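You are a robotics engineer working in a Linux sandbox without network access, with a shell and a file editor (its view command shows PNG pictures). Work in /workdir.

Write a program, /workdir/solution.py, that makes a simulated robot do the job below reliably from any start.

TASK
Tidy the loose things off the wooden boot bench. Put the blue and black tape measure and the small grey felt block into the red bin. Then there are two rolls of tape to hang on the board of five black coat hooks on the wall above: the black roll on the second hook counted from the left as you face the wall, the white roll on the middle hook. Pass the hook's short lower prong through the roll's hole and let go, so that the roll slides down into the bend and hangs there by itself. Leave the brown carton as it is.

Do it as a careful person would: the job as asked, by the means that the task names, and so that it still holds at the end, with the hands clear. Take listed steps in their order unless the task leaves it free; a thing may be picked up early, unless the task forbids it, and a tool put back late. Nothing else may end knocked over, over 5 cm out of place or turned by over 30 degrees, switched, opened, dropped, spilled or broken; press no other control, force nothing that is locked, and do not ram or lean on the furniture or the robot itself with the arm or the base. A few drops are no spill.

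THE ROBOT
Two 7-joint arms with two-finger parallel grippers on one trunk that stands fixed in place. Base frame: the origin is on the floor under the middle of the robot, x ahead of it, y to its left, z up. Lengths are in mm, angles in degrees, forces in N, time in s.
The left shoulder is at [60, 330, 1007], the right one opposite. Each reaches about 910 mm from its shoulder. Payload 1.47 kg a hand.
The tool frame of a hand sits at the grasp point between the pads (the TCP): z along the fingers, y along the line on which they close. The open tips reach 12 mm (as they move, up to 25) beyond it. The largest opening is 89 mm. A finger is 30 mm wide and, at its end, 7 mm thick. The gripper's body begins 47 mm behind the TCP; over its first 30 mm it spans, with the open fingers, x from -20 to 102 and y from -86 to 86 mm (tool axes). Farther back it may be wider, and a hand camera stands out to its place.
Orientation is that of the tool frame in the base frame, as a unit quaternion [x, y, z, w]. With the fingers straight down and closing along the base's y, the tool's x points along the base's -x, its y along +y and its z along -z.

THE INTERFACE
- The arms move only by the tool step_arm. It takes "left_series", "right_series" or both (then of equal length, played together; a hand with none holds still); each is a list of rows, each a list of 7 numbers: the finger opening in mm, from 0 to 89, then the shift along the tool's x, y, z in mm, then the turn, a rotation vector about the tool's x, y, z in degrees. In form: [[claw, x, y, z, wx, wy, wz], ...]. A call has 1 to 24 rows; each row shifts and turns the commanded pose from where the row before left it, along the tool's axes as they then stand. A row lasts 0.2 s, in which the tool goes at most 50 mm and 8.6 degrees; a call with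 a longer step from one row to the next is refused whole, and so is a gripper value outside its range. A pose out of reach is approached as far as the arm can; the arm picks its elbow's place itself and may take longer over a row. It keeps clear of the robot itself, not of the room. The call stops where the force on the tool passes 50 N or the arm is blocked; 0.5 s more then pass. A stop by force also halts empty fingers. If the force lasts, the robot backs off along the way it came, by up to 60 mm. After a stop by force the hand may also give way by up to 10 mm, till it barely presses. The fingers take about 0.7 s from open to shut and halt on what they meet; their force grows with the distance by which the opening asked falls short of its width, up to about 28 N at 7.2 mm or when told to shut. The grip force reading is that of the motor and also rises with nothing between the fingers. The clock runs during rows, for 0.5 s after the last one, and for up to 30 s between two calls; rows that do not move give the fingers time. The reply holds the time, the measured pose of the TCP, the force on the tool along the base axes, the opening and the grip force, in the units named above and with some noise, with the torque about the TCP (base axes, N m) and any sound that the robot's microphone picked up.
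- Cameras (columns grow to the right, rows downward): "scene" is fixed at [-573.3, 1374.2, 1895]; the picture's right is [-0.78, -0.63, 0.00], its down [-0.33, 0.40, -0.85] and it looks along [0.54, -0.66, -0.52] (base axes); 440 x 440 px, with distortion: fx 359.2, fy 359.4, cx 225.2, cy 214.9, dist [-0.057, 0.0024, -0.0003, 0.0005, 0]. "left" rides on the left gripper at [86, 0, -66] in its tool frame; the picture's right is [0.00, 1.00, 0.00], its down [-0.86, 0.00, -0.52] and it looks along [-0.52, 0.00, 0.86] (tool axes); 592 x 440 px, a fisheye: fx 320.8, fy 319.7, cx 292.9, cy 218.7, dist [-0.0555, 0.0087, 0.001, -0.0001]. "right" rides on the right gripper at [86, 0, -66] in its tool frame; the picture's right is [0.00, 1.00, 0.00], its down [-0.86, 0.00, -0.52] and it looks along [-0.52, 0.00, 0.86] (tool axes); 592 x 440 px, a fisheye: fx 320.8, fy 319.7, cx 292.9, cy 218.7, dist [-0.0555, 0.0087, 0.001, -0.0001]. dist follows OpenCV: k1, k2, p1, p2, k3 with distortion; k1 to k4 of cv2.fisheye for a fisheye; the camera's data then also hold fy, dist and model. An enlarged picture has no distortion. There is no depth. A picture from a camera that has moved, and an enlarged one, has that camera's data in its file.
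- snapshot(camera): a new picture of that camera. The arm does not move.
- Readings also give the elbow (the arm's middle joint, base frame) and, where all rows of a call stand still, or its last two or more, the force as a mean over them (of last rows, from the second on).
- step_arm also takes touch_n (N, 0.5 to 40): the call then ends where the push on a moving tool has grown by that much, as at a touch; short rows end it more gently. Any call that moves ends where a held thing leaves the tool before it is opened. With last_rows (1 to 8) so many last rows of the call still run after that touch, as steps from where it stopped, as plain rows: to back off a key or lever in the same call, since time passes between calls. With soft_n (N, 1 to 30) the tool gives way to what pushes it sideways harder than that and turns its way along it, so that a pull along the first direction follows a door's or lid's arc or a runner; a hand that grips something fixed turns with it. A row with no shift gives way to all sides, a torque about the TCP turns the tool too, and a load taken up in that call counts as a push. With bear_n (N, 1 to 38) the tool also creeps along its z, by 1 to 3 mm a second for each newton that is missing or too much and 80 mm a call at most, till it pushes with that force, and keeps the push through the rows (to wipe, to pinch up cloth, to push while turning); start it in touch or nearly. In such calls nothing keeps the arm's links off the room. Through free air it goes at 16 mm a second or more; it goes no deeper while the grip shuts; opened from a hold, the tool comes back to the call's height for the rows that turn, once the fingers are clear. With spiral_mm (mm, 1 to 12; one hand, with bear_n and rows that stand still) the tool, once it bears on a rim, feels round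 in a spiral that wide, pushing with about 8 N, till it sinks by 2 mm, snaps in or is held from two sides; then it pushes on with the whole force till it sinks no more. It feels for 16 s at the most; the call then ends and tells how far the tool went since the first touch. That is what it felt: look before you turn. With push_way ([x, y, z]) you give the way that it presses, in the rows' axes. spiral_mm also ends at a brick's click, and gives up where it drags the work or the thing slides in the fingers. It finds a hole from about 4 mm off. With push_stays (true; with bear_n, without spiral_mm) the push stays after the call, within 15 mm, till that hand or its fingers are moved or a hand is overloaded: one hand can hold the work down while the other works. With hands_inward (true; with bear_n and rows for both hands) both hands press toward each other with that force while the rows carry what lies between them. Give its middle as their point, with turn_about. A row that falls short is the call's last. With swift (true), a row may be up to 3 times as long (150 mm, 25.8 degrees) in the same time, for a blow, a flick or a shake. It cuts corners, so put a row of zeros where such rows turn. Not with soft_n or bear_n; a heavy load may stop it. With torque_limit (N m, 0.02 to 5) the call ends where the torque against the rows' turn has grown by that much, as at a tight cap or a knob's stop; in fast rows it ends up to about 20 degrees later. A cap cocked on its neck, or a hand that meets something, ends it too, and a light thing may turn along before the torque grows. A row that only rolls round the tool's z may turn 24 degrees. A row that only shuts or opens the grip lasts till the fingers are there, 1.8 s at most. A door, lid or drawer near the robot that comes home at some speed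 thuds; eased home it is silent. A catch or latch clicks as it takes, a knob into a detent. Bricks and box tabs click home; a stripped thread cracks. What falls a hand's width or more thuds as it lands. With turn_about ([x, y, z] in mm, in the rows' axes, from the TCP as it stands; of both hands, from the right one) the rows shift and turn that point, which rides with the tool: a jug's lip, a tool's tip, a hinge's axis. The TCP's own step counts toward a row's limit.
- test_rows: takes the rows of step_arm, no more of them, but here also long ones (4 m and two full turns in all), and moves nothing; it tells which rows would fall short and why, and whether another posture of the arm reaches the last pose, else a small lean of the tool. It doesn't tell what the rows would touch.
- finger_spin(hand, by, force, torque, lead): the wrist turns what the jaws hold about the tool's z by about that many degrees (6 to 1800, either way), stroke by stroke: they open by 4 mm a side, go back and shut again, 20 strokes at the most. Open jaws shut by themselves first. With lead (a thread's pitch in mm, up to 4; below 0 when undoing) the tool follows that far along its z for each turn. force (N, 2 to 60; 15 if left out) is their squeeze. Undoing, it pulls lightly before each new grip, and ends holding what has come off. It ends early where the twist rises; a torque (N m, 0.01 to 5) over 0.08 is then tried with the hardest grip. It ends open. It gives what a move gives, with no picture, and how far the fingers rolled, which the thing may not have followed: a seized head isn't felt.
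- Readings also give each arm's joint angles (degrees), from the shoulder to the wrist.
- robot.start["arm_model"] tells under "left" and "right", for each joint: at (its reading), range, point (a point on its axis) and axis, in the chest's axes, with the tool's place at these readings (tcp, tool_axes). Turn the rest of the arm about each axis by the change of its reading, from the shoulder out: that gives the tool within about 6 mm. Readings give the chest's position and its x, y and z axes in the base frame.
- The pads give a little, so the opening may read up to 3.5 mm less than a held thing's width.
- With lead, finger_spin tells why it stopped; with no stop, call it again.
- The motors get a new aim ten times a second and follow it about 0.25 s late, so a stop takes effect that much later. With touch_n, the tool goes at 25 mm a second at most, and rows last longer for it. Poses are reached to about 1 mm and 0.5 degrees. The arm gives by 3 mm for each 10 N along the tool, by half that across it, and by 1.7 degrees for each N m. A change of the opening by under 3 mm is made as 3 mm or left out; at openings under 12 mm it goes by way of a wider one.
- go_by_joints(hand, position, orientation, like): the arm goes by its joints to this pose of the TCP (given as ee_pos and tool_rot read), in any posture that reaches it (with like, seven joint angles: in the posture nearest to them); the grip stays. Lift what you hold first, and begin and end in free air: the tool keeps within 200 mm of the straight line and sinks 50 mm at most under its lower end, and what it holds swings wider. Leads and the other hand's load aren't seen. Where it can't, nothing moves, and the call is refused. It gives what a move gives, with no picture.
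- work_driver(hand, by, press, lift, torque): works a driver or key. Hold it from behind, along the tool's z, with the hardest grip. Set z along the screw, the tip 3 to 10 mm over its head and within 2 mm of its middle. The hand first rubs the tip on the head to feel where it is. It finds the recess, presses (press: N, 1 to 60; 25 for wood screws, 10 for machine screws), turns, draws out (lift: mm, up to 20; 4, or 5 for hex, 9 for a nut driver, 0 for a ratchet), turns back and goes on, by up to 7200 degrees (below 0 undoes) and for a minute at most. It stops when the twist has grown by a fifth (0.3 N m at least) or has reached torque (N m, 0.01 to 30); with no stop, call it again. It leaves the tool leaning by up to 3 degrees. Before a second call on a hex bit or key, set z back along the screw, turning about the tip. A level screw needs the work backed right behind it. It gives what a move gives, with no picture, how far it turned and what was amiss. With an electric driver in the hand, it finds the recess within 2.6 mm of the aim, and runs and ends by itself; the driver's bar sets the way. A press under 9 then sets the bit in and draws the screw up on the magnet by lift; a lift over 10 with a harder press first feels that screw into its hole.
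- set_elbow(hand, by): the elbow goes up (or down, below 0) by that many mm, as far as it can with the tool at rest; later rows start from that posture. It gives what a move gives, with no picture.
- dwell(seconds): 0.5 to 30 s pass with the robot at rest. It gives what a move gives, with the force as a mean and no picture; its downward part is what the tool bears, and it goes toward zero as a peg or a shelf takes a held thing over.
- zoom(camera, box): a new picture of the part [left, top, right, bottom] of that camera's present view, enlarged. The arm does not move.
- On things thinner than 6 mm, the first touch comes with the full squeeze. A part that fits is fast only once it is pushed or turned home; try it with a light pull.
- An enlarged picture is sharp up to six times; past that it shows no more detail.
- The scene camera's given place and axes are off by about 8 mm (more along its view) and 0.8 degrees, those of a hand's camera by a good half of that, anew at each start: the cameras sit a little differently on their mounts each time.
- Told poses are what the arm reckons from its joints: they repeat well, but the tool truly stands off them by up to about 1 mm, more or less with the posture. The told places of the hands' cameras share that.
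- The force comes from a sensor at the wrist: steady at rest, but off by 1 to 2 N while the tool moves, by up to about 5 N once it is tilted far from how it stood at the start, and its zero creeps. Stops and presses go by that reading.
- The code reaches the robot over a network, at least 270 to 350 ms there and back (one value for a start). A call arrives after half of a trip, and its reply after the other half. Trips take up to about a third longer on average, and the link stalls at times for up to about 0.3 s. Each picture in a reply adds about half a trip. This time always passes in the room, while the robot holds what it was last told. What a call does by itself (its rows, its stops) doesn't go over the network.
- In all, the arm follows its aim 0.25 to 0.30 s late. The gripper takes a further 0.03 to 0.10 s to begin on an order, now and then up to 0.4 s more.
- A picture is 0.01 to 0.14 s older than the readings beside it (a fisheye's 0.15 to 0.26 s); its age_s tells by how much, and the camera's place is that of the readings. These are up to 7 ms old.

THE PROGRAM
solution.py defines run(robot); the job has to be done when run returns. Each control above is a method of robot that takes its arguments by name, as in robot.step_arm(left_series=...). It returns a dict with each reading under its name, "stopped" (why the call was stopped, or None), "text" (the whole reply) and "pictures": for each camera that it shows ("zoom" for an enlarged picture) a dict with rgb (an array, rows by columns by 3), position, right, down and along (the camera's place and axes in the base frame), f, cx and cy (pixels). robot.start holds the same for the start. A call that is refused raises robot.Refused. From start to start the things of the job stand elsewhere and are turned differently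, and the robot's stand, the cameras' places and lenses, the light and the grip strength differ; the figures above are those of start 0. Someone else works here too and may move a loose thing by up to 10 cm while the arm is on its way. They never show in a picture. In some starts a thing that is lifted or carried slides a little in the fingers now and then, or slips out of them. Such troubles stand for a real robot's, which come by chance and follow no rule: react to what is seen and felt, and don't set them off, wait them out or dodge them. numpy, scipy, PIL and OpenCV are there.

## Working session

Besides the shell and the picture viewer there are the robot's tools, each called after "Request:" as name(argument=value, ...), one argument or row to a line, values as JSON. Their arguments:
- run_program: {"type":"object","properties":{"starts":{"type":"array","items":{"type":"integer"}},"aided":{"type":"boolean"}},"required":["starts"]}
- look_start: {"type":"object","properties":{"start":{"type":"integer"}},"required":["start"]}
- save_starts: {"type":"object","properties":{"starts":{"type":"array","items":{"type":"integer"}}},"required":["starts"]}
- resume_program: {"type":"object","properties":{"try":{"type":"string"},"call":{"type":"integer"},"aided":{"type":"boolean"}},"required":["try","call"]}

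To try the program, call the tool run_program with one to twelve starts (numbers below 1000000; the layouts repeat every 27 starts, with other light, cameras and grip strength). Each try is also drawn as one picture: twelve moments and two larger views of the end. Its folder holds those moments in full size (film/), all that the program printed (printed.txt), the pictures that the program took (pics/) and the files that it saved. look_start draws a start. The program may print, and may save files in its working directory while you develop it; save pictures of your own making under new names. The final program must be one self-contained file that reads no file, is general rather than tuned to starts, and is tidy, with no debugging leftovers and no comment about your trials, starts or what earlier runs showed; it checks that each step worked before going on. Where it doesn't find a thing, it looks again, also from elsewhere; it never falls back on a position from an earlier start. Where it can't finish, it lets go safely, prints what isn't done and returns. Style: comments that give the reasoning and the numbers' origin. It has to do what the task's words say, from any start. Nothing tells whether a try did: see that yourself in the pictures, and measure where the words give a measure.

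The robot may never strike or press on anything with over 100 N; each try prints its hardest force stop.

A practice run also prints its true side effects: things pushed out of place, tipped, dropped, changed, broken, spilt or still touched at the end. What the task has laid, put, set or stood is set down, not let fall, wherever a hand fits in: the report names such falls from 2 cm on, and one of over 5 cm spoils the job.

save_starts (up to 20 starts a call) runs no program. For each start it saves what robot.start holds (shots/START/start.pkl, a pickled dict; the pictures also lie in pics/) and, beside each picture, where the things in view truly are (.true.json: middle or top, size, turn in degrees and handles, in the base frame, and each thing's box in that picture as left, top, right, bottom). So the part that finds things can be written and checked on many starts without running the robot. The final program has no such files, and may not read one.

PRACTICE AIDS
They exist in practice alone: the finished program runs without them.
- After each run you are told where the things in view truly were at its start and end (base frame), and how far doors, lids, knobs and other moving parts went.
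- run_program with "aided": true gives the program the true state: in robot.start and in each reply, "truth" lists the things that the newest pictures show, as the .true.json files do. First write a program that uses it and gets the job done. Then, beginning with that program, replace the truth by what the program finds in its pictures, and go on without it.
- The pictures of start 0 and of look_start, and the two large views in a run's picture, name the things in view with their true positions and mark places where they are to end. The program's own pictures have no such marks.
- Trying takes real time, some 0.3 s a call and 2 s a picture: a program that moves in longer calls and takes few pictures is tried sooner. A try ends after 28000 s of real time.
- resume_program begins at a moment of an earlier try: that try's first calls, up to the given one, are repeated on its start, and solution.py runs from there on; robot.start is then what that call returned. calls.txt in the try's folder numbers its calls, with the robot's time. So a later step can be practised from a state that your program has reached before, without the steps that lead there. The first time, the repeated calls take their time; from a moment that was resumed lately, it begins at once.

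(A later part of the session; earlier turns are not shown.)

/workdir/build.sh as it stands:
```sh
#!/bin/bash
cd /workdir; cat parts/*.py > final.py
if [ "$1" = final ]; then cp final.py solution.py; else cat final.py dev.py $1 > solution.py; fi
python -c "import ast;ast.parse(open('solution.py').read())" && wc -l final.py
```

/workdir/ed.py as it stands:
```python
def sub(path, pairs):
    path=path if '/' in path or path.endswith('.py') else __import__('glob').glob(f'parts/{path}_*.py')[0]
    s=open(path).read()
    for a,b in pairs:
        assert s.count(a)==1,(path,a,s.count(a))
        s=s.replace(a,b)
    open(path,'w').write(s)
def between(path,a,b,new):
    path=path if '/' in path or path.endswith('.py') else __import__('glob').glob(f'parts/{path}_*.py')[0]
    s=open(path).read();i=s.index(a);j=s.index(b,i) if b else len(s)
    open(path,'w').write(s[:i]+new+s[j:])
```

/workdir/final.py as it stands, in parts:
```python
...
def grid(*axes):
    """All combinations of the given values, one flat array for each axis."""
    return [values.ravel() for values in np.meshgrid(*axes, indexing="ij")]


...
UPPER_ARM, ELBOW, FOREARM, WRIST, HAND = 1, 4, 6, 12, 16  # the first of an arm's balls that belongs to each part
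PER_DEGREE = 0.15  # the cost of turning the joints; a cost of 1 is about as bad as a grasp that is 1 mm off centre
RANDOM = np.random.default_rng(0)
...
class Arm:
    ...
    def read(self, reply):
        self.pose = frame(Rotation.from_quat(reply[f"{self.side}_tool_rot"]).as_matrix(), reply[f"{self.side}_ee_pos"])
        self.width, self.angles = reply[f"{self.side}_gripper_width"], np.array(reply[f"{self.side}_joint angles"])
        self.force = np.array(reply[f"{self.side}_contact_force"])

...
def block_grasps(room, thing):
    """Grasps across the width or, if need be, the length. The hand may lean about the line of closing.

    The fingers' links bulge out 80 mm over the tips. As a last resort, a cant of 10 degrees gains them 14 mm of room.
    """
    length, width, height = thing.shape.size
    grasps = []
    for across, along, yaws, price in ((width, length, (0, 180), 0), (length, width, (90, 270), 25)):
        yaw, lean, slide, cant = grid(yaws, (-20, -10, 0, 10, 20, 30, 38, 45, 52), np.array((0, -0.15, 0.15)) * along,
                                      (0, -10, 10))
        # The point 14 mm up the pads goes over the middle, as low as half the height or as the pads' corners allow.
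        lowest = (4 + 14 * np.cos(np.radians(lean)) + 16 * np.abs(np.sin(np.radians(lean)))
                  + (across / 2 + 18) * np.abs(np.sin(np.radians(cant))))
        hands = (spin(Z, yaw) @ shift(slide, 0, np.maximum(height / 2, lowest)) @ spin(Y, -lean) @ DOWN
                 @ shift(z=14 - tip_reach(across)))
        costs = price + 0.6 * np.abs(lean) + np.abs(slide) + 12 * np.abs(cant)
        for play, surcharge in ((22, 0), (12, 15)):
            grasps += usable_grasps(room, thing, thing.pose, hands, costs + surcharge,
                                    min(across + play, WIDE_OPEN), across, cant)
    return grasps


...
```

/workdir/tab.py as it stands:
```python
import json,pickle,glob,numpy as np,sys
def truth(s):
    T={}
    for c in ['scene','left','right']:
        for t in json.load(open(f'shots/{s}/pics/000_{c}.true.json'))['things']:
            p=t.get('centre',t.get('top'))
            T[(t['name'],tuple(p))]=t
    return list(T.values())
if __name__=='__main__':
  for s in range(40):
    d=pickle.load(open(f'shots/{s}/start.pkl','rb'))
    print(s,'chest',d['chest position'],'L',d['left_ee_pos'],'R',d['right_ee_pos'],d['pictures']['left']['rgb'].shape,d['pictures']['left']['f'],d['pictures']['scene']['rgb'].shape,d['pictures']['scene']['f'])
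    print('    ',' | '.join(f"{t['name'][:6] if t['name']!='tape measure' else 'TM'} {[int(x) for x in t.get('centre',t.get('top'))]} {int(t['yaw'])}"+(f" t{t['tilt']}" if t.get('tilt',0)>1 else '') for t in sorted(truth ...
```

```bash
cd /workdir && python - <<'EOF'
from ed import *
sub('h',[("""        yaw, lean, slide, cant = grid(yaws, (-20, -10, 0, 10, 20, 30, 38, 45, 52), np.array((0, -0.15, 0.15)) * along,
                                      (0, -10, 10))
""","""        slides = along * np.array((0, -0.15, 0.15, -0.3, 0.3))  # off centre, but with the pads still on the thing
        yaw, lean, slide, cant = grid(yaws, (-20, -10, 0, 10, 20, 30, 38, 45, 52), slides, (0, -10, 10))
"""),("+ np.abs(slide) +","+ slide ** 2 / 10 +")])
import glob
f=[p for p in glob.glob('parts/*.py') if 'PER_DEGREE = ' in open(p).read()][0]
sub(f,[("a cost of 1 is about as bad as a grasp that is 1 mm off centre","a cost of 10 is as bad as a grasp that is 10 mm off centre")])
EOF
./build.sh final; awk 'length>120' final.py
( for e in 3 -4; do echo "new err $e"; SRC=final.py ERR=$e python mock2.py "[12,26,9,22,3,21]" | cut -c1-200; done > m1.txt 2>&1 &
for e in 0 -8; do echo "new err $e"; SRC=final.py ERR=$e python mock2.py "[12,26,9,22,3,21]" | cut -c1-200; done > m2.txt 2>&1; wait ); cat m1.txt m2.txt
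```

```text
1661 final.py
new err 3
12 ok [] t 277 swings [10, 2] low 14 cpu 28 out 0 [(41,616),(56,606),(116,0),(115,0)] ta:l79 ta:l63 fe:l37 fe:l37 bl:l4 bl:l4 wh:l27 wh:l27
26 ok [] t 293 swings [7, 2] low 34 cpu 26 out 0 [(39,620),(60,606),(147,0),(116,0)] ta:r62 ta:r50 fe:r0 fe:r0 bl:l0 bl:l0 wh:r0 wh:r0
9 ok [] t 272 swings [4, 0] low 24 cpu 22 out 0 [(35,623),(58,640),(116,0),(138,0)] ta:r0 ta:r0 fe:r45 fe:r49 bl:l0 bl:l0 wh:l0 wh:l0
22 ok [] t 288 swings [7, 5] low 16 cpu 27 out 0 [(73,665),(32,675),(115,0),(116,0)] ta:r0 ta:r0 fe:r12 fe:r12 bl:r74 bl:r65 wh:r0 wh:r0
3 ok [] t 283 swings [4, 2] low 33 cpu 27 out 0 [(43,623),(51,604),(122,0),(118,0)] ta:r0 ta:r0 fe:r40 fe:r38 bl:l0 bl:l0 wh:l0 wh:l0
21 ok [] t 266 swings [2, 2] low 20 cpu 27 out 0 [(33,623),(36,606),(116,0),(121,0)] ta:r0 ta:r0 fe:r43 fe:r43 bl:l0 bl:l0 wh:l0 wh:l0
[181.5 146.1   2.    0.6] [324.1 257.9   6.    2.7]
new err -4
Setback: no place was found for the felt block.
Setback: the felt block could not be brought to the bin.
12 ok [] t 518 swings [9, 6] low 14 cpu 183 out 0 [(78,623),(327,666),(116,0),(115,0)] ta:l219 ta:l100 fe:l37 fe:l37 NOWAY felt block fe:l31 fe:l31 fe:l37 NOWAY felt block fe:l37 fe:l37 fe:l37 NOWAY f
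26 ok [] t 301 swings [8, 3] low 18 cpu 26 out 0 [(42,622),(60,606),(116,0),(116,0)] ta:r90 ta:r82 fe:r0 fe:r0 bl:l0 bl:l0 wh:r0 wh:r0 ~
9 ok [] t 274 swings [3, 1] low 25 cpu 21 out 0 [(35,623),(59,640),(116,0),(116,0)] ta:r0 ta:r0 fe:r74 fe:r78 bl:l0 bl:l0 wh:l0 wh:l0
22 ok [] t 282 swings [4, 3] low 16 cpu 29 out 0 [(73,665),(31,663),(137,0),(116,0)] ta:r0 ta:r0 fe:r17 fe:r13 bl:r74 bl:r67 wh:r0 wh:r0
3 ok [] t 277 swings [5, 1] low 43 cpu 23 out 0 [(43,623),(51,606),(130,0),(131,0)] ta:r0 ta:r0 fe:r43 fe:r43 bl:l0 bl:l0 wh:l0 wh:l0
21 ok [] t 280 swings [3, 2] low 29 cpu 27 out 0 [(33,623),(36,606),(162,0),(127,0)] ta:r0 ta:r0 fe:r49 fe:r46 bl:l0 bl:l0 wh:l0 wh:l0 ~
[178.1 145.3   2.1   0.8] [366.6 283.7   5.    3.9]
new err 0
12 ok [] t 281 swings [6, 2] low 16 cpu 28 out 0 [(33,629),(57,634),(116,0),(116,0)] ta:l99 ta:l84 fe:l37 fe:l40 bl:l0 bl:l0 wh:l27 wh:l27
26 ok [] t 296 swings [9, 2] low 17 cpu 26 out 0 [(39,620),(60,606),(116,0),(116,0)] ta:r71 ta:r59 fe:r0 fe:r0 bl:l0 bl:l0 wh:r0 wh:r0
9 ok [] t 270 swings [2, 0] low 25 cpu 20 out 0 [(35,623),(58,640),(116,0),(145,0)] ta:r0 ta:r0 fe:r54 fe:r67 bl:l0 bl:l0 wh:l0 wh:l0
22 ok [] t 284 swings [6, 5] low 16 cpu 26 out 0 [(73,665),(32,675),(121,0),(115,0)] ta:r0 ta:r0 fe:r12 fe:r12 bl:r74 bl:r67 wh:r0 wh:r0
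3 ok [] t 279 swings [4, 1] low 44 cpu 25 out 0 [(43,623),(51,606),(124,0),(151,0)] ta:r0 ta:r0 fe:r43 fe:r43 bl:l0 bl:l0 wh:l0 wh:l0
21 ok [] t 278 swings [4, 2] low 26 cpu 27 out 0 [(33,623),(36,606),(116,0),(116,0)] ta:r0 ta:r0 fe:r43 fe:r43 bl:l0 bl:l0 wh:l0 ~ wh:l0
[180.  147.7   2.1   0.6] [367.1 283.4   5.    1.5]
new err -8
Setback: no way was found to take the tape measure where it belongs.
Setback: no way was found to take the tape measure where it belongs.
Setback: no way was found to take the tape measure where it belongs.
12 MISSING ['tm'] t 236 swings [7, 3] low 18 cpu 25 out 0 [(59,606),(116,0),(136,0)] NOWAY tape measure NOWAY tape measure NOWAY tape measure NOWAY tape measure NOWAY tape measure NOWAY tape measure f
26 ok [] t 314 swings [10, 6] low 38 cpu 32 out 0 [(37,620),(61,606),(127,0),(116,0)] ta:r105 ta:r93 fe:r0 fe:r0 bl:l0 bl:l0 wh:r0 ~ wh:r0
9 ok [] t 275 swings [5, 1] low 21 cpu 19 out 0 [(35,623),(58,640),(116,0),(116,0)] ta:r0 ta:r0 fe:r86 fe:r83 bl:l0 bl:l0 wh:l0 wh:l0
22 ok [] t 282 swings [7, 3] low 24 cpu 26 out 0 [(61,631),(37,640),(116,0),(116,0)] ta:r0 ta:r0 fe:r23 fe:r23 ~ bl:r68 bl:r75 wh:r0 wh:r0
3 ok [] t 277 swings [5, 1] low 42 cpu 24 out 0 [(43,623),(52,606),(129,0),(131,0)] ta:r0 ta:r0 fe:r53 fe:r50 bl:l0 bl:l0 wh:l0 wh:l0
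21 ok [] t 289 swings [5, 1] low 34 cpu 27 out 0 [(33,623),(37,606),(140,0),(132,0)] ta:r0 ta:r0 fe:r61 fe:r58 bl:l0 bl:l0 wh:l0 wh:l0 ~ ~
[179.  147.9   2.1   0.7] [300.6 259.7   5.    2. ]
```

```bash
cd /workdir && ls && wc -l solution.py final_030.py && diff final_030.py solution.py; cat build.sh; cat mock2.py | head -80
```

```text
base.py
build.sh
cam.py
cols.py
dev.py
ed.py
fcal.py
final.py
final_029.py
final_030.py
hb.py
kin.py
linkage_old.py
m0.txt
m1.txt
m2.py
m2.txt
mc.py
mc2.py
mock.py
mock2.py
mont.py
old
parts
pics
rows.pkl
runs
shots
show.py
solution.py
start0
t.py
t123.py
t2.py
t3.py
t4.py
t5.py
t6.py
t7.py
t8.py
tab.py
tc.py
tcmp.py
tmviews.pkl
tr.py
tu.py
tu0.py
tu_new.txt
tu_old.py
tu_old.txt
tv.py
tw.py
v123.png
v123b.png
v81.png
view
x_meas.py
x_plan.py
x_sw.py
x_sw2.py
x_sw3.py
x_sw4.py
  1661 solution.py
  1651 final_030.py
  3312 total
303c303,304
<         # The lockers stand 1255 mm from the wall, and a window sill begins 195 mm past the bench's right end.
---
>         # The wall reflects the bench's colour, so it may stand 6 mm nearer than it looks.
>         # The lockers stand 1255 mm from it, and a window sill begins 195 mm past the bench's right end.
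305c306
<         distances = [-x, x + 1255, y - self.bench_ends()[0] + 195, from_box(np.stack([-100 - x, 950 - z], -1)),
---
>         distances = [-6 - x, x + 1255, y - self.bench_ends()[0] + 195, from_box(np.stack([-100 - x, 950 - z], -1)),
857c858
< PER_DEGREE = 0.15  # the cost of turning the joints; a cost of 1 is about as bad as a grasp that is 1 mm off centre
---
> PER_DEGREE = 0.15  # the cost of turning the joints; a cost of 10 is as bad as a grasp that is 10 mm off centre
1151,1153c1152,1158
< def usable_grasps(room, thing, base, hands, costs, opening, width):
<     """Those poses of the hand, given in the frame `base`, in which it has room; little room costs extra."""
<     poses = base @ hands
---
> def usable_grasps(room, thing, base, hands, costs, opening, width, cant=0):
>     """Those poses of the hand, given in the frame `base`, in which it has room; little room costs extra.
> 
>     `cant` tilts the hand toward one finger. The thing may tilt along as the pads close, or else it rocks back onto
>     its underside when it is let go.
>     """
>     poses = base @ hands @ spin(X, cant)
1160c1165,1168
<     """Grasps across the width or, if need be, the length. The hand may lean about the line of closing."""
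---
>     """Grasps across the width or, if need be, the length. The hand may lean about the line of closing.
> 
>     The fingers' links bulge out 80 mm over the tips. As a last resort, a cant of 10 degrees gains them 14 mm of room.
>     """
1164c1172,1173
<         yaw, lean, slide = grid(yaws, (-20, -10, 0, 10, 20, 30, 38, 45, 52), np.array((0, -0.15, 0.15)) * along)
---
>         slides = along * np.array((0, -0.15, 0.15, -0.3, 0.3))  # off centre, but with the pads still on the thing
>         yaw, lean, slide, cant = grid(yaws, (-20, -10, 0, 10, 20, 30, 38, 45, 52), slides, (0, -10, 10))
1166c1175,1176
<         lowest = 4 + 14 * np.cos(np.radians(lean)) + 16 * np.abs(np.sin(np.radians(lean)))
---
>         lowest = (4 + 14 * np.cos(np.radians(lean)) + 16 * np.abs(np.sin(np.radians(lean)))
>                   + (across / 2 + 18) * np.abs(np.sin(np.radians(cant))))
1169c1179
<         costs = price + 0.6 * np.abs(lean) + np.abs(slide)
---
>         costs = price + 0.6 * np.abs(lean) + slide ** 2 / 10 + 12 * np.abs(cant)
1172c1182
<                                     min(across + play, WIDE_OPEN), across)
---
>                                     min(across + play, WIDE_OPEN), across, cant)
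#!/bin/bash
cd /workdir; cat parts/*.py > final.py
if [ "$1" = final ]; then cp final.py solution.py; else cat final.py dev.py $1 > solution.py; fi
python -c "import ast;ast.parse(open('solution.py').read())" && wc -l final.py
import pickle,sys,time,builtins
import os;exec(open(os.environ['SRC']).read())
from tab import truth
np.set_printoptions(precision=1,suppress=True,linewidth=220)
V='-v' in sys.argv
class Mock:
    class Refused(Exception): pass
    def __init__(s,d):
        s.start=d;s.ch={n:Chain(d,n) for n in('left','right')};s.q={n:np.array(d[n+'_joint angles']) for n in s.ch};s.w={n:88.8 for n in s.ch};s.t=0;s.hold=30;s.n=[0,0];s.low=99;s.log=[];s.carry={}
    def reply(s,stopped=None):
        r={'stopped':stopped}
        for n in s.ch:
            p=s.ch[n].pose(s.q[n]);r.update({n+'_ee_pos':origin(p),n+'_tool_rot':Rotation.from_matrix(p[:3,:3]).as_quat(),n+'_gripper_width':s.w[n],n+'_joint angles':s.q[n],n+'_contact_force':[0,0,0]})
        return r
    def note(s,n,Q):
        arm=s.job.arms[n=='right'];m=s.job.space(arm,arm.load,False).margin(Q).min();s.low=min(s.low,m);return m
    def step_arm(s,touch_n=None,**k):
        (n,rows),=k.items();n=n.split('_')[0];p=s.ch[n].pose(s.q[n]);P=[]
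        for r in rows: p=p@twist(r[1:]);P.append(p)
        Q=s.ch[n].track(s.q[n],P);m=s.note(n,Q);s.q[n]=np.clip(s.ch[n].track(Q[-1]+R.normal(0,len(rows)/8,7),[p])[-1],s.ch[n].low,s.ch[n].high);s.t+=.85+.2*len(rows);s.w[n]=rows[-1][0] or s.hold
        ld=s.job.arms[n=='right'].load
        if ld and len(rows)>5 and not touch_n: s.carry.setdefault(ld[0].name[:2],[]).append(origin(np.array(P)))
        if V and len(rows)>5: print('      rows',n,len(rows),origin(P[-1]).round(),'margin',round(m))
        return s.reply('touch' if touch_n==3 and origin(P[-1]@s.job.arms[n=='right'].load[1])[2]<462 else None)
    def set_elbow(s,hand,by):
        ch=s.ch[hand];q=s.q[hand];pose=ch.pose(q);z=ch.elbow_height(q)+by;Q=[q]
        for _ in range(100):
            if (z-ch.elbow_height(q))*np.sign(by)<5: break
            g=np.array([ch.elbow_height(q+e)-ch.elbow_height(q) for e in np.eye(7)]);n=ch.track(q+unit(g)*np.sign(by),[pose])[-1]-q
            q=ch.track(q+2*unit(n),[pose])[-1];Q.append(q)
        if V and s.note(hand,np.array(Q))<-20: print('ELB',z,np.c_[np.array(Q),ch.elbow_height(np.array(Q))][::2].round())
        m=s.note(hand,np.array(Q));s.q[hand]=q;s.t+=1.2+len(Q)*.02;s.n[bool(s.job.arms[hand=='right'].load)]+=1
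        if V: print('      elbow',hand,round(by),q.round(),'margin',round(m))
        return s.reply()
    def dwell(s,seconds): s.t+=.85;return s.reply()
R=np.random.default_rng(1)
class J(Job):
    def look(s,arm):
        s.robot.t+=1.5;seen=[]
        for t,p in s.true.items():
            if arm.load and arm.load[0] is t or t in s.hung: continue
            if t.pose is not None and t.seen_from==CLOSE and t is not s.bin: s.true[t]=p=t.pose
            if norm(origin(p)-origin(arm.pose))<500: t.shape=t.shapes[0];t.pose=p@shift(*R.normal(0,1,2));t.seen_from=200;t.last_place=origin(p);seen.append(t)
        return seen
    def plan(s,thing,d):
        t0=time.process_time()
        try: r=super().plan(thing,d)
        except NoWay: s.notes.append('NOWAY '+thing.name);raise
        s.robot.hold=r[1].width;l=inverse(s.room.wall)@r[1].pose
        s.notes.append(f"{thing.name[:2]}:{r[0].side[0]}{round(r[1].cost)}")
        if V: print('  plan',thing.name,r[0].side,'lean',round(np.degrees(np.arccos(np.clip(-l[2,2],-1,1)))),'yaw',round(np.degrees(np.arctan2(l[0,1],-l[1,1]))),'cost',round(r[1].cost),'onward',len(r[2].costs),r[2].costs.min().round(),'cpu',round(time.process_time()-t0,1))
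        return r
    def travel(s,arm,work,*a,**k):
        t0=time.process_time();r=super().travel(arm,work,*a,**k)
        if V: print('    travel',arm.side,origin(work[0]).round(),r,'cpu',round(time.process_time()-t0,1))
        if not r: s.notes.append('x')
        return r
    def measure_grip(s,arm):
        if not getattr(s,'piv',None) is arm.load[0]: s.piv=arm.load[0];arm.load=arm.load[0],spin(Y,R.uniform(-3,9)*PIV)@arm.load[1]@shift(z=R.uniform(-10,0))
    def thread(s,arm,hook): arm.follow([threading_pose(hook,HOME)@inverse(arm.load[1])],5);s.robot.t+=35;return True
PIV=1
import copy;PROB=[];STAT=[];_route=Space.route
def route(s,a,t):
    t0=time.process_time();r=_route(s,a,t)
    if r is not None: STAT.append((norm(np.diff(np.vstack([a,r[0]]),axis=0)).sum(),norm(t.postures-a).min(),len(r[0]),time.process_time()-t0))
    if V: print('    route',r and len(r[0]),round(time.process_time()-t0,1))
    if r is None: PROB.append((st,copy.deepcopy(s),a,t,r is not None))
    return r
Space.route=route
_drive=Arm.drive
def drive(s,*a):
    q0=s.angles.copy();r=_drive(s,*a)
    if not r:
        job.notes.append('~')
        if V: print('   CUT moved',norm(s.angles-q0).round(1),len(a[0]))
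    return r
Arm.drive=drive
Arm_view=Arm.view
Arm.view=lambda s,picture=None: picture and Arm_view(s,picture)
def refit_rack(v,r,d): return r,np.ones(5)
```

```bash
cd /workdir && sed -n 1,430p solution.py
```

```text
"""Tidy the boot bench: tape measure and felt block into the red bin, two rolls of tape onto their hooks.

Everything is found in the pictures of the two hand cameras, by fitting outlines of the known shapes.
Grasps and ways are chosen by testing a model of the hand against what has been found.
Lengths are in mm, angles in degrees, forces in N. A pose is a 4 x 4 matrix in the base frame.
"""
import itertools
from dataclasses import dataclass, field

import cv2
import numpy as np
from scipy.ndimage import gaussian_filter1d, map_coordinates
from scipy.spatial.distance import cdist
from scipy.spatial.transform import Rotation


class Setback(Exception):
    """A step did not work. The message says what was seen or felt."""


class NoWay(Setback):
    """No arm, grasp or path was found for a step."""


# ---------------------------------------------------------------------------------------------- geometry
# Most of these helpers also take stacks of their arguments.

X, Y, Z = np.eye(3)
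DOWN = np.diag([1.0, -1.0, -1.0, 1.0])  # a tool with the fingers straight down and the camera toward +x


def dot(a, b):
    return (a * b).sum(-1)


def norm(v):
    return np.linalg.norm(v, axis=-1)


def unit(v):
    return v / (norm(v)[..., None] + 1e-12)


def limited(v, length):
    return v * length / np.maximum(norm(v), length)[..., None]


def ramp(value, zero, one):
    """A soft threshold: 0 at `zero`, 1 at `one`."""
    return np.clip((value - zero) / (one - zero), 0, 1)


def turn(axis, degrees):
    """The 3 x 3 rotation about a unit axis."""
    k = np.cross(np.eye(3), axis)
    angle = np.radians(np.asarray(degrees, float))[..., None, None]
    return np.eye(3) + np.sin(angle) * k + (1 - np.cos(angle)) * (k @ k)


def frame(axes, origin):
    pose = np.zeros(np.broadcast_shapes(np.shape(axes)[:-2], np.shape(origin)[:-1]) + (4, 4))
    pose[..., :3, :3], pose[..., :3, 3], pose[..., 3, 3] = axes, origin, 1
    return pose


def shift(x=0.0, y=0.0, z=0.0):
    return frame(np.eye(3), np.stack(np.broadcast_arrays(x, y, z), -1))


def spin(axis, degrees):
    return frame(turn(axis, degrees), np.zeros(3))


def twist(step):
    """The pose for three shifts and a rotation vector."""
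    step = np.asarray(step, float)
    return frame(Rotation.from_rotvec(step[..., 3:], degrees=True).as_matrix(), step[..., :3])


def step_between(start, goal):
    """The shifts and the rotation vector, in the axes of `start`, that lead to `goal`."""
    change = inverse(start) @ goal
    return np.concatenate([origin(change), Rotation.from_matrix(change[..., :3, :3]).as_rotvec(degrees=True)], -1)


def angle_between(a, b):
    return np.degrees(np.arccos(np.clip((dot(a[..., :3, :3], b[..., :3, :3]).sum(-1) - 1) / 2, -1, 1)))


def inverse(pose):
    return np.linalg.inv(pose)


def origin(pose):
    return pose[..., :3, 3]


def carry(pose, points):
    """Points of a frame, told in that frame's parent."""
    moved = np.atleast_2d(points) @ np.swapaxes(pose[..., :3, :3], -1, -2) + origin(pose)[..., None, :]
    return moved if np.ndim(points) > 1 else moved[..., 0, :]


def is_near(a, b, mm, degrees):
    return norm(origin(a) - origin(b)) < mm and angle_between(a, b) < degrees


def glide(path, mm, degrees):
    """Poses at most so far apart that lead straight from each pose of a path to the next. The first is left out."""
    poses = []
    for start, goal in itertools.pairwise(path):
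        step = step_between(start, goal)
        count = np.ceil(np.maximum(norm(step[..., :3]) / mm, norm(step[..., 3:]) / degrees) - 0.01)[..., None]
        poses += [start @ twist(step * k / np.maximum(count, k)) for k in range(1, int(count.max()) + 1)]
    return np.array(poses or path[-1:])


def grid(*axes):
    """All combinations of the given values, one flat array for each axis."""
    return [values.ravel() for values in np.meshgrid(*axes, indexing="ij")]


def from_box(over):
    """Signed distance from a box, given by how much a point lies outside it along each axis."""
    return norm(np.maximum(over, 0)) + np.minimum(over.max(-1), 0)


def box(xs, ys, zs):
    return np.array(list(itertools.product(xs, ys, zs)), float)


def circle(radius, z, count=48):
    angle = np.linspace(0, 2 * np.pi, count, endpoint=False)
    return np.c_[radius * np.cos(angle), radius * np.sin(angle), np.full(count, z)]


def wire(corners, spacing):
    """Points along the twelve edges of a six-sided solid whose corners are ordered as in `box`."""
    edges = [(corners[i], corners[i | bit]) for i in range(8) for bit in (1, 2, 4) if not i & bit]
    return np.unique(np.vstack([np.linspace(a, b, 2 + int(norm(b - a) / spacing)) for a, b in edges]), axis=0)


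# ---------------------------------------------------------------------------------------------- the hand
# Sizes in the tool frame. They agree with the robot's description; the rest is measured on the gripper.

WIDE_OPEN = 89.0


def tip_reach(opening):
    """How far the tips stand beyond the TCP: the fingers swing on 50 mm links, furthest out at 20 mm open."""
    return np.sqrt(50 ** 2 - (opening / 2 - 10) ** 2) - 25


def finger_parts(opening):
    """Point sets of the tip, the finger and the two links on either side."""
    pad, tip = opening / 2, tip_reach(opening)
    elbow_y, elbow_z = 54 + 0.36 * opening, -35 - 0.35 * opening
    sections = [((pad, tip - 45), (pad + 15, tip - 45), (elbow_y - 25, elbow_z - 5), (elbow_y, elbow_z)),
                ((elbow_y - 25, elbow_z - 5), (elbow_y, elbow_z), (45, elbow_z - 25), (54, elbow_z - 25))]
    parts = [wire(box((-16, 16), (pad, pad + 7), (tip - 10, tip)), 7),
             wire(box((-16, 16), (pad, pad + 15), (tip - 45, tip - 10)), 9),
             *(wire(np.array([(x, y, z) for x in (-15, 15) for y, z in section]), 12) for section in sections)]
    return [part * (1, side, 1) for part in parts for side in (-1, 1)]


PALM = wire(box((-25, 25), (-52, 52), (-47, -75)), 14)
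HAND_BACK = np.vstack([wire(box((-38, 38), (-52, 52), (-110, -150)), 25),
                       wire(box((-58, -38), (-20, 20), (-83, -120)), 25),    # the small box opposite the camera
                       wire(box((78, 112), (-14, 14), (-61, -98)), 14),      # the camera
                       np.linspace((78, 0, -98), (38, 0, -127), 4),          # its stalk
                       circle(45, -180, 12), circle(55, -230, 12), circle(55, -290, 12)])  # the wrist
# For ways through free air a few balls are enough: their middles and radii.
HAND_BALLS = np.array([(0, 0, -130, 58), (0, 0, -80, 55), (0, 50, -58, 36), (0, -50, -58, 36), (0, 38, -5, 28),
                       (0, -38, -5, 28), (95, 0, -80, 28), (-45, 0, -100, 30)], float)


def hand_points(*openings):
    return np.vstack([PALM, HAND_BACK, *(part for opening in openings for part in finger_parts(opening))])


# ---------------------------------------------------------------------------------------------- the things
# Only sizes are given here, as measured on the furniture and the things. Every place is found in pictures.

BENCH_TOP, BENCH_DEPTH, BENCH_GAP = 460.0, 360.0, 5.0  # the gap lies between the bench and the wall
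BIN_FLOOR = 4.0
ROLL_OUT, ROLL_IN, ROLL_WIDTH = 56.0, 38.0, 40.0
ROLL_CORE = 39.2  # the brown core reaches this radius
CLOSE = 450.0     # a view from this near places a thing well enough to grasp it


@dataclass
class Shape:
    """One way in which a thing can rest. The origin is the middle of its underside."""
    size: tuple
    hull: np.ndarray     # points around the part that has the thing's colour
    corner: float = 0.0  # radius of the footprint's corners
    wall: float = 0.0    # thickness of the walls, where a hand may go in between them
    period: int = 180    # it looks the same when turned by so much

    def corners(self):
        return box((-0.5, 0.5), (-0.5, 0.5), (0, 1)) * self.size

    def points(self):
        return self.hull if self.corner else wire(self.corners(), 12)


@dataclass(eq=False)
class Thing:
    name: str
    colour: str
    shapes: list
    shape: Shape = None
    pose: np.ndarray = None
    seen_from: float = np.inf      # how far off the camera was that gave the pose
    last_place: np.ndarray = None  # where a search for it begins

    def is_seen(self, shape, pose, sureness, eye):
        """Take in a find, and tell whether it holds.

        A view that is poorer than the last can only confirm the place, to within 3 % of its distance. But if it
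        is half as good, it is also believed when it shows that someone has moved the thing (by 100 mm at most).
        """
        distance = norm(origin(pose) - eye) / sureness ** 2  # a poor view counts as a distant one
        if self.pose is not None and distance > (good := max(self.seen_from, CLOSE)):
            moved = norm(origin(pose) - origin(self.pose))
            if moved < 0.03 * distance:
                return True
            if moved > 160 or distance > 2 * good:
                return False
        self.put(shape, pose, distance)
        return True

    def put(self, shape, pose, seen_from):
        self.shape, self.pose, self.seen_from, self.last_place = shape, pose, seen_from, origin(pose)

    def distance(self, points):
        """Signed distance of points from the thing, taken as a prism that goes on downward."""
        shape, local = self.shape, carry(inverse(self.pose), points)
        aside = from_box(np.abs(local[..., :2]) - np.array(shape.size[:2]) / 2 + shape.corner) - shape.corner
        if shape.wall:
            aside = np.abs(aside + shape.wall / 2) - shape.wall / 2
        return from_box(np.stack([aside, local[..., 2] - shape.size[2]], -1))

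    def covers(self, point):
        return (np.abs(carry(inverse(self.pose), point)[..., :2]) < np.array(self.shape.size[:2]) / 2).all(-1)


def tape_measure_shapes():
    """A round case with a flat foot and a blue disc on either side: upright, or on its side after a fall."""
    case = np.vstack([circle(33.5, -14, 24), circle(33.5, 14, 24), box((-35, 35), (-33.5,), (-14, 14)),
                      circle(30, -16, 24), circle(30, 16, 24)])
    return [Shape((72, 32, 67), carry(shift(z=33.5) @ spin(X, 90), case)),
            Shape((72, 67, 32), case + 16 * Z, period=360)]


def block_shapes():
    """A chamfered box: upright, or on a side or an end after a fall."""
    hull = np.vstack([box((-35, 35), (-21, 21), (-13.5, 13.5)), box((-31, 31), (-25, 25), (-13.5, 13.5)),
                      box((-31, 31), (-21, 21), (-17.5, 17.5))])
    return [Shape((70, 50, 35), hull + 17.5 * Z), Shape((70, 35, 50), hull[:, [0, 2, 1]] + 25 * Z),
            Shape((50, 35, 70), hull[:, [1, 2, 0]] + 35 * Z)]


ROLL = Shape((2 * ROLL_OUT, 2 * ROLL_OUT, ROLL_WIDTH), np.vstack([circle(ROLL_OUT, 0), circle(ROLL_OUT, ROLL_WIDTH)]),
             corner=ROLL_OUT, period=1)
BIN = Shape((150, 200, 60), box((-75, 75), (-100, 100), (0, 60)), wall=4.0, period=360)
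CARTON = Shape((290, 230, 200), box((-145, 145), (-115, 115), (200,)))  # its sides look like the bench

# The rack's frame has the axes of the wall (x toward it, y to the left) and its origin at the tip of the middle
# hook's lower prong. The prongs are round rods; their centre lines are given as (x, z).
HOOK_PITCH, ROD = 140.0, 3.5
PRONGS = ([(38.7, -13.9), (22.2, -22.2), (14.5, -22.4), (3.9, -17.5), (-0.5, 2.4)],
          [(37.5, 27.2), (22.1, 23.5), (12.2, 23.8), (4.2, 29.0), (-23.9, 63.3)])
PLATE = np.array([(40.0, -10.6, -17.3), (41.0, 10.6, 38.0)])   # its lowest and highest corner
BOARD = np.array([(41.0, -345.0, -33.0), (61.0, 345.0, 62.0)])


def hook_pose(rack, number):
    """The frame of a hook, counted from 1 at the left."""
    return rack @ shift(y=(3 - number) * HOOK_PITCH)


STRIPS = np.arange(-1500, 1500, 10.0)  # places along the wall


@dataclass
class Room:
    """What is known so far. The wall's frame lies in the wall at the height of the bench's top."""
    things: list
    wall: np.ndarray = None
    rack: np.ndarray = None
    benched: np.ndarray = field(default_factory=lambda: STRIPS > np.inf)  # the strips in which the bench was seen

    def bench_ends(self):
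        return STRIPS[self.benched][[0, -1]]

    def distance(self, points, ignore=None, bench=None):
        """How far points are from the walls, the bench and the things.

        Work on the bench has to come close to it: with `bench`, it counts only where a point is lower than that.
        """
        x, y, z = np.moveaxis(carry(inverse(self.wall), points), -1, 0)
        # The wall reflects the bench's colour, so it may stand 6 mm nearer than it looks.
        # The lockers stand 1255 mm from it, and a window sill begins 195 mm past the bench's right end.
        # The hooks and what hangs on them stand out by up to 100 mm, from 950 mm over the bench on.
        distances = [-6 - x, x + 1255, y - self.bench_ends()[0] + 195, from_box(np.stack([-100 - x, 950 - z], -1)),
                     z if bench is None else np.where(z < bench, -1, np.inf)]
        distances += [thing.distance(points) for thing in self.things if thing is not ignore and thing.pose is not None]
        return np.min(distances, 0)

    def clearance(self, points, ignore=None, bench=None):
        return self.distance(points, ignore, bench).min(-1)


# ---------------------------------------------------------------------------------------------- pictures

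def sample(image, pixels, outside=0.0):
    return map_coordinates(image, [pixels[..., 1], pixels[..., 0]], order=1, cval=outside)


class View:
    """A picture of a hand camera, with what is needed to measure in it."""

    def __init__(self, picture, mount, cast):
        self.lens = picture
        self.pose = frame(np.c_[picture["right"], picture["down"], picture["along"]], picture["position"]) @ mount
        self.eye, self.from_base = origin(self.pose), inverse(self.pose)
        rgb = cv2.GaussianBlur(picture["rgb"].astype(np.float32), (0, 0), 0.7)
        # Overexposed white has no cast to take out, so all three colours are capped alike, lest it turn coloured.
        rgb = np.minimum(rgb / cast, 255 / cast.max()).astype(np.float32)
        self.red, self.green, self.blue = np.moveaxis(rgb, -1, 0)
        rows, columns = np.indices(self.red.shape)
        self.hidden = np.hypot(columns - picture["cx"], rows - picture["cy"]) > picture["f"]  # the dark corners
        # Ratios of colours don't depend on the light. The offset of 10 keeps the grain of black things out.
        self.warmth = np.log((self.red + 10) / (self.blue + 10))    # 0 for grey, about 0.65 for the bench
        self.redness = np.log((self.red + 10) / (self.green + 10))  # about 0.25 for the bench, over 1 for the bin
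        self.wood = (ramp(self.warmth, 0.3, 0.5) * ramp(self.redness, 0.6, 0.45)
                     * ramp(self.warmth - 2 * self.redness, -0.1, 0.05) * ramp(self.green, 35, 50))
        # The exposure changes from picture to picture, so brightness is told as a share of the bench's.
        lit = self.green[self.wood > 0.9]
        self.level = self.green / (np.median(lit) if len(lit) > 500 else np.median(self.green) / 1.3)

    def project(self, points):
        """Pixels of points in the base frame, by the fisheye model of OpenCV."""
        lens, local = self.lens, carry(self.from_base, points)
        radius = norm(local[..., :2]) + 1e-9
        angle = np.minimum(np.arctan2(radius, local[..., 2]), 1.5)
        scale = angle * np.polyval([*lens["dist"][3::-1], 1], angle ** 2) / radius
        return local[..., :2] * scale[..., None] * (lens["f"], lens["fy"]) + (lens["cx"], lens["cy"])

    def region(self, points, grow=0, convex=True):
        """The mask of the pixels that some points enclose, grown by so many pixels."""
        corners = np.round(self.project(points) * 16).astype(np.int32)
        mask = cv2.fillPoly(np.zeros(self.red.shape, np.uint8), [cv2.convexHull(corners) if convex else corners], 1,
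                            shift=4)
        return cv2.dilate(mask, np.ones((2 * grow + 1,) * 2, np.uint8)) > 0

    def pixels_per_mm(self, point):
        return self.lens["f"] / norm(point - self.eye)

    def paint(self, colour):
        """How surely each pixel has a colour, from 0 to 1."""
        level, plain = self.level, ramp(self.warmth, 0.45, 0.2)
        if colour == "red":
            return ramp(self.redness, 0.55, 0.95)
        if colour == "blue":
            return ramp(self.warmth, -0.38, -0.58)  # the felt is bluish, but only down to -0.33
        if colour == "brown":
            return ramp(self.warmth, 0.58, 0.48) * ramp(self.redness, 0.08, 0.16) * ramp(level, 0.7, 0.85)
        if colour == "white":
            return ramp(self.warmth, 0.55, 0.3) * ramp(level, 0.55, 0.8)  # also in the hand's shadow
        if colour == "grey":
            grey = ramp(self.warmth, 0.52, 0.3) * ramp(level, 0.25, 0.4) * ramp(self.warmth, -0.6, -0.4)
            return cv2.morphologyEx(grey, cv2.MORPH_CLOSE, np.ones((9, 9), np.uint8))  # bridges the block's groove
        # The darker a black surface is, the more it takes on the tint of the bench or the bin. These two, when
        # they lie in as deep a shadow, are redder or yellower still.
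        tinted = ramp(level, 0.35, 0.2) * ramp(self.redness + 3 * np.minimum(level, 0.2), 1.2, 1.0)
        yellowness = self.warmth - self.redness
        if colour == "black":
            return np.maximum(plain * ramp(level, 0.7, 0.5), tinted * ramp(yellowness, 0.65, 0.4))
        # What is left is the tape measure: a glossy black case, and blue discs of which one has a 26 mm clip on it.
        case = np.maximum(plain * ramp(level, 0.55, 0.42), tinted * ramp(yellowness, 1.1, 0.8))
        clip = int(26 * self.pixels_per_mm(self.eye * (1, 1, 0) + (BENCH_TOP + 30) * Z)) | 1
        return np.maximum(case, cv2.morphologyEx(self.paint("blue"), cv2.MORPH_CLOSE, np.ones((clip, clip), np.uint8)))


# An outline is an array of triples of points: one on an edge, one a little further along the edge, and one on
# that side of the edge where the image that is searched is brighter.

def stroke(start, end, inward, count):
    start, end = np.array(start, float), np.array(end, float)
    points = start + (np.arange(count)[:, None] + 0.5) / count * (end - start)
    return np.stack([points, points + 0.1 * unit(end - start), points + inward], 1)


def hoop(radius, z, inward):
    """The outline of a circle. The bright side lies at a radius that is larger by `inward`."""
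    points = circle(radius, z, 72)
    return np.stack([points, carry(spin(Z, 0.1), points), circle(radius + inward, z, 72)], 1)


def silhouette(hull, eye):
    """The outline of a convex solid as seen from a point, in order round it."""
    middle = hull.mean(0)
    sight = unit(middle - eye)
    across = unit(np.cross(sight, (0.36, 0.48, 0.8)))  # any direction across the line of sight will do
    flat = (hull - eye) @ np.c_[across, np.cross(sight, across)] / ((hull - eye) @ sight)[:, None]
    order = cv2.convexHull(flat.astype(np.float32), returnPoints=False).ravel()
    order = np.r_[order, order[0]]
    length = np.r_[0, np.cumsum(norm(np.diff(flat[order], axis=0)))]
    places = np.linspace(0, length[-1], 72, endpoint=False)
    points, further = (np.stack([np.interp(at, length, axis) for axis in hull[order].T], 1)
                       for at in (places, places + 1e-4 * length[-1]))
    return np.stack([points, further, points + 0.05 * (middle - points)], 1)


def find_edges(view, image, outline, reach):
    """For each point of an outline in the base frame, the steepest fall of the image within `reach` pixels.

    Returns where it is, the outward normal, and the size of the fall: 0 where the place is hidden.
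    """
    pixels, further, inside = np.moveaxis(view.project(outline), 1, 0)
    normal = unit((further - pixels)[:, ::-1] * (1, -1))
    normal *= np.sign(dot(pixels - inside, normal))[:, None]
    offsets = np.arange(-reach - 2, reach + 2.1, 0.5)
    probes = pixels[:, None] + offsets[:, None] * normal[:, None]
    fall = -gaussian_filter1d(sample(image, probes), 1.6, order=1, axis=1, mode="nearest")
    blocked = sample(view.hidden.view(np.uint8), probes, outside=1)
    fall[cv2.dilate(blocked, np.ones((1, 9), np.uint8)) > 0] = 0
    best = 4 + (fall * (1 - 0.3 * np.abs(offsets) / reach))[:, 4:-4].argmax(1)  # of two edges, take the nearer
```

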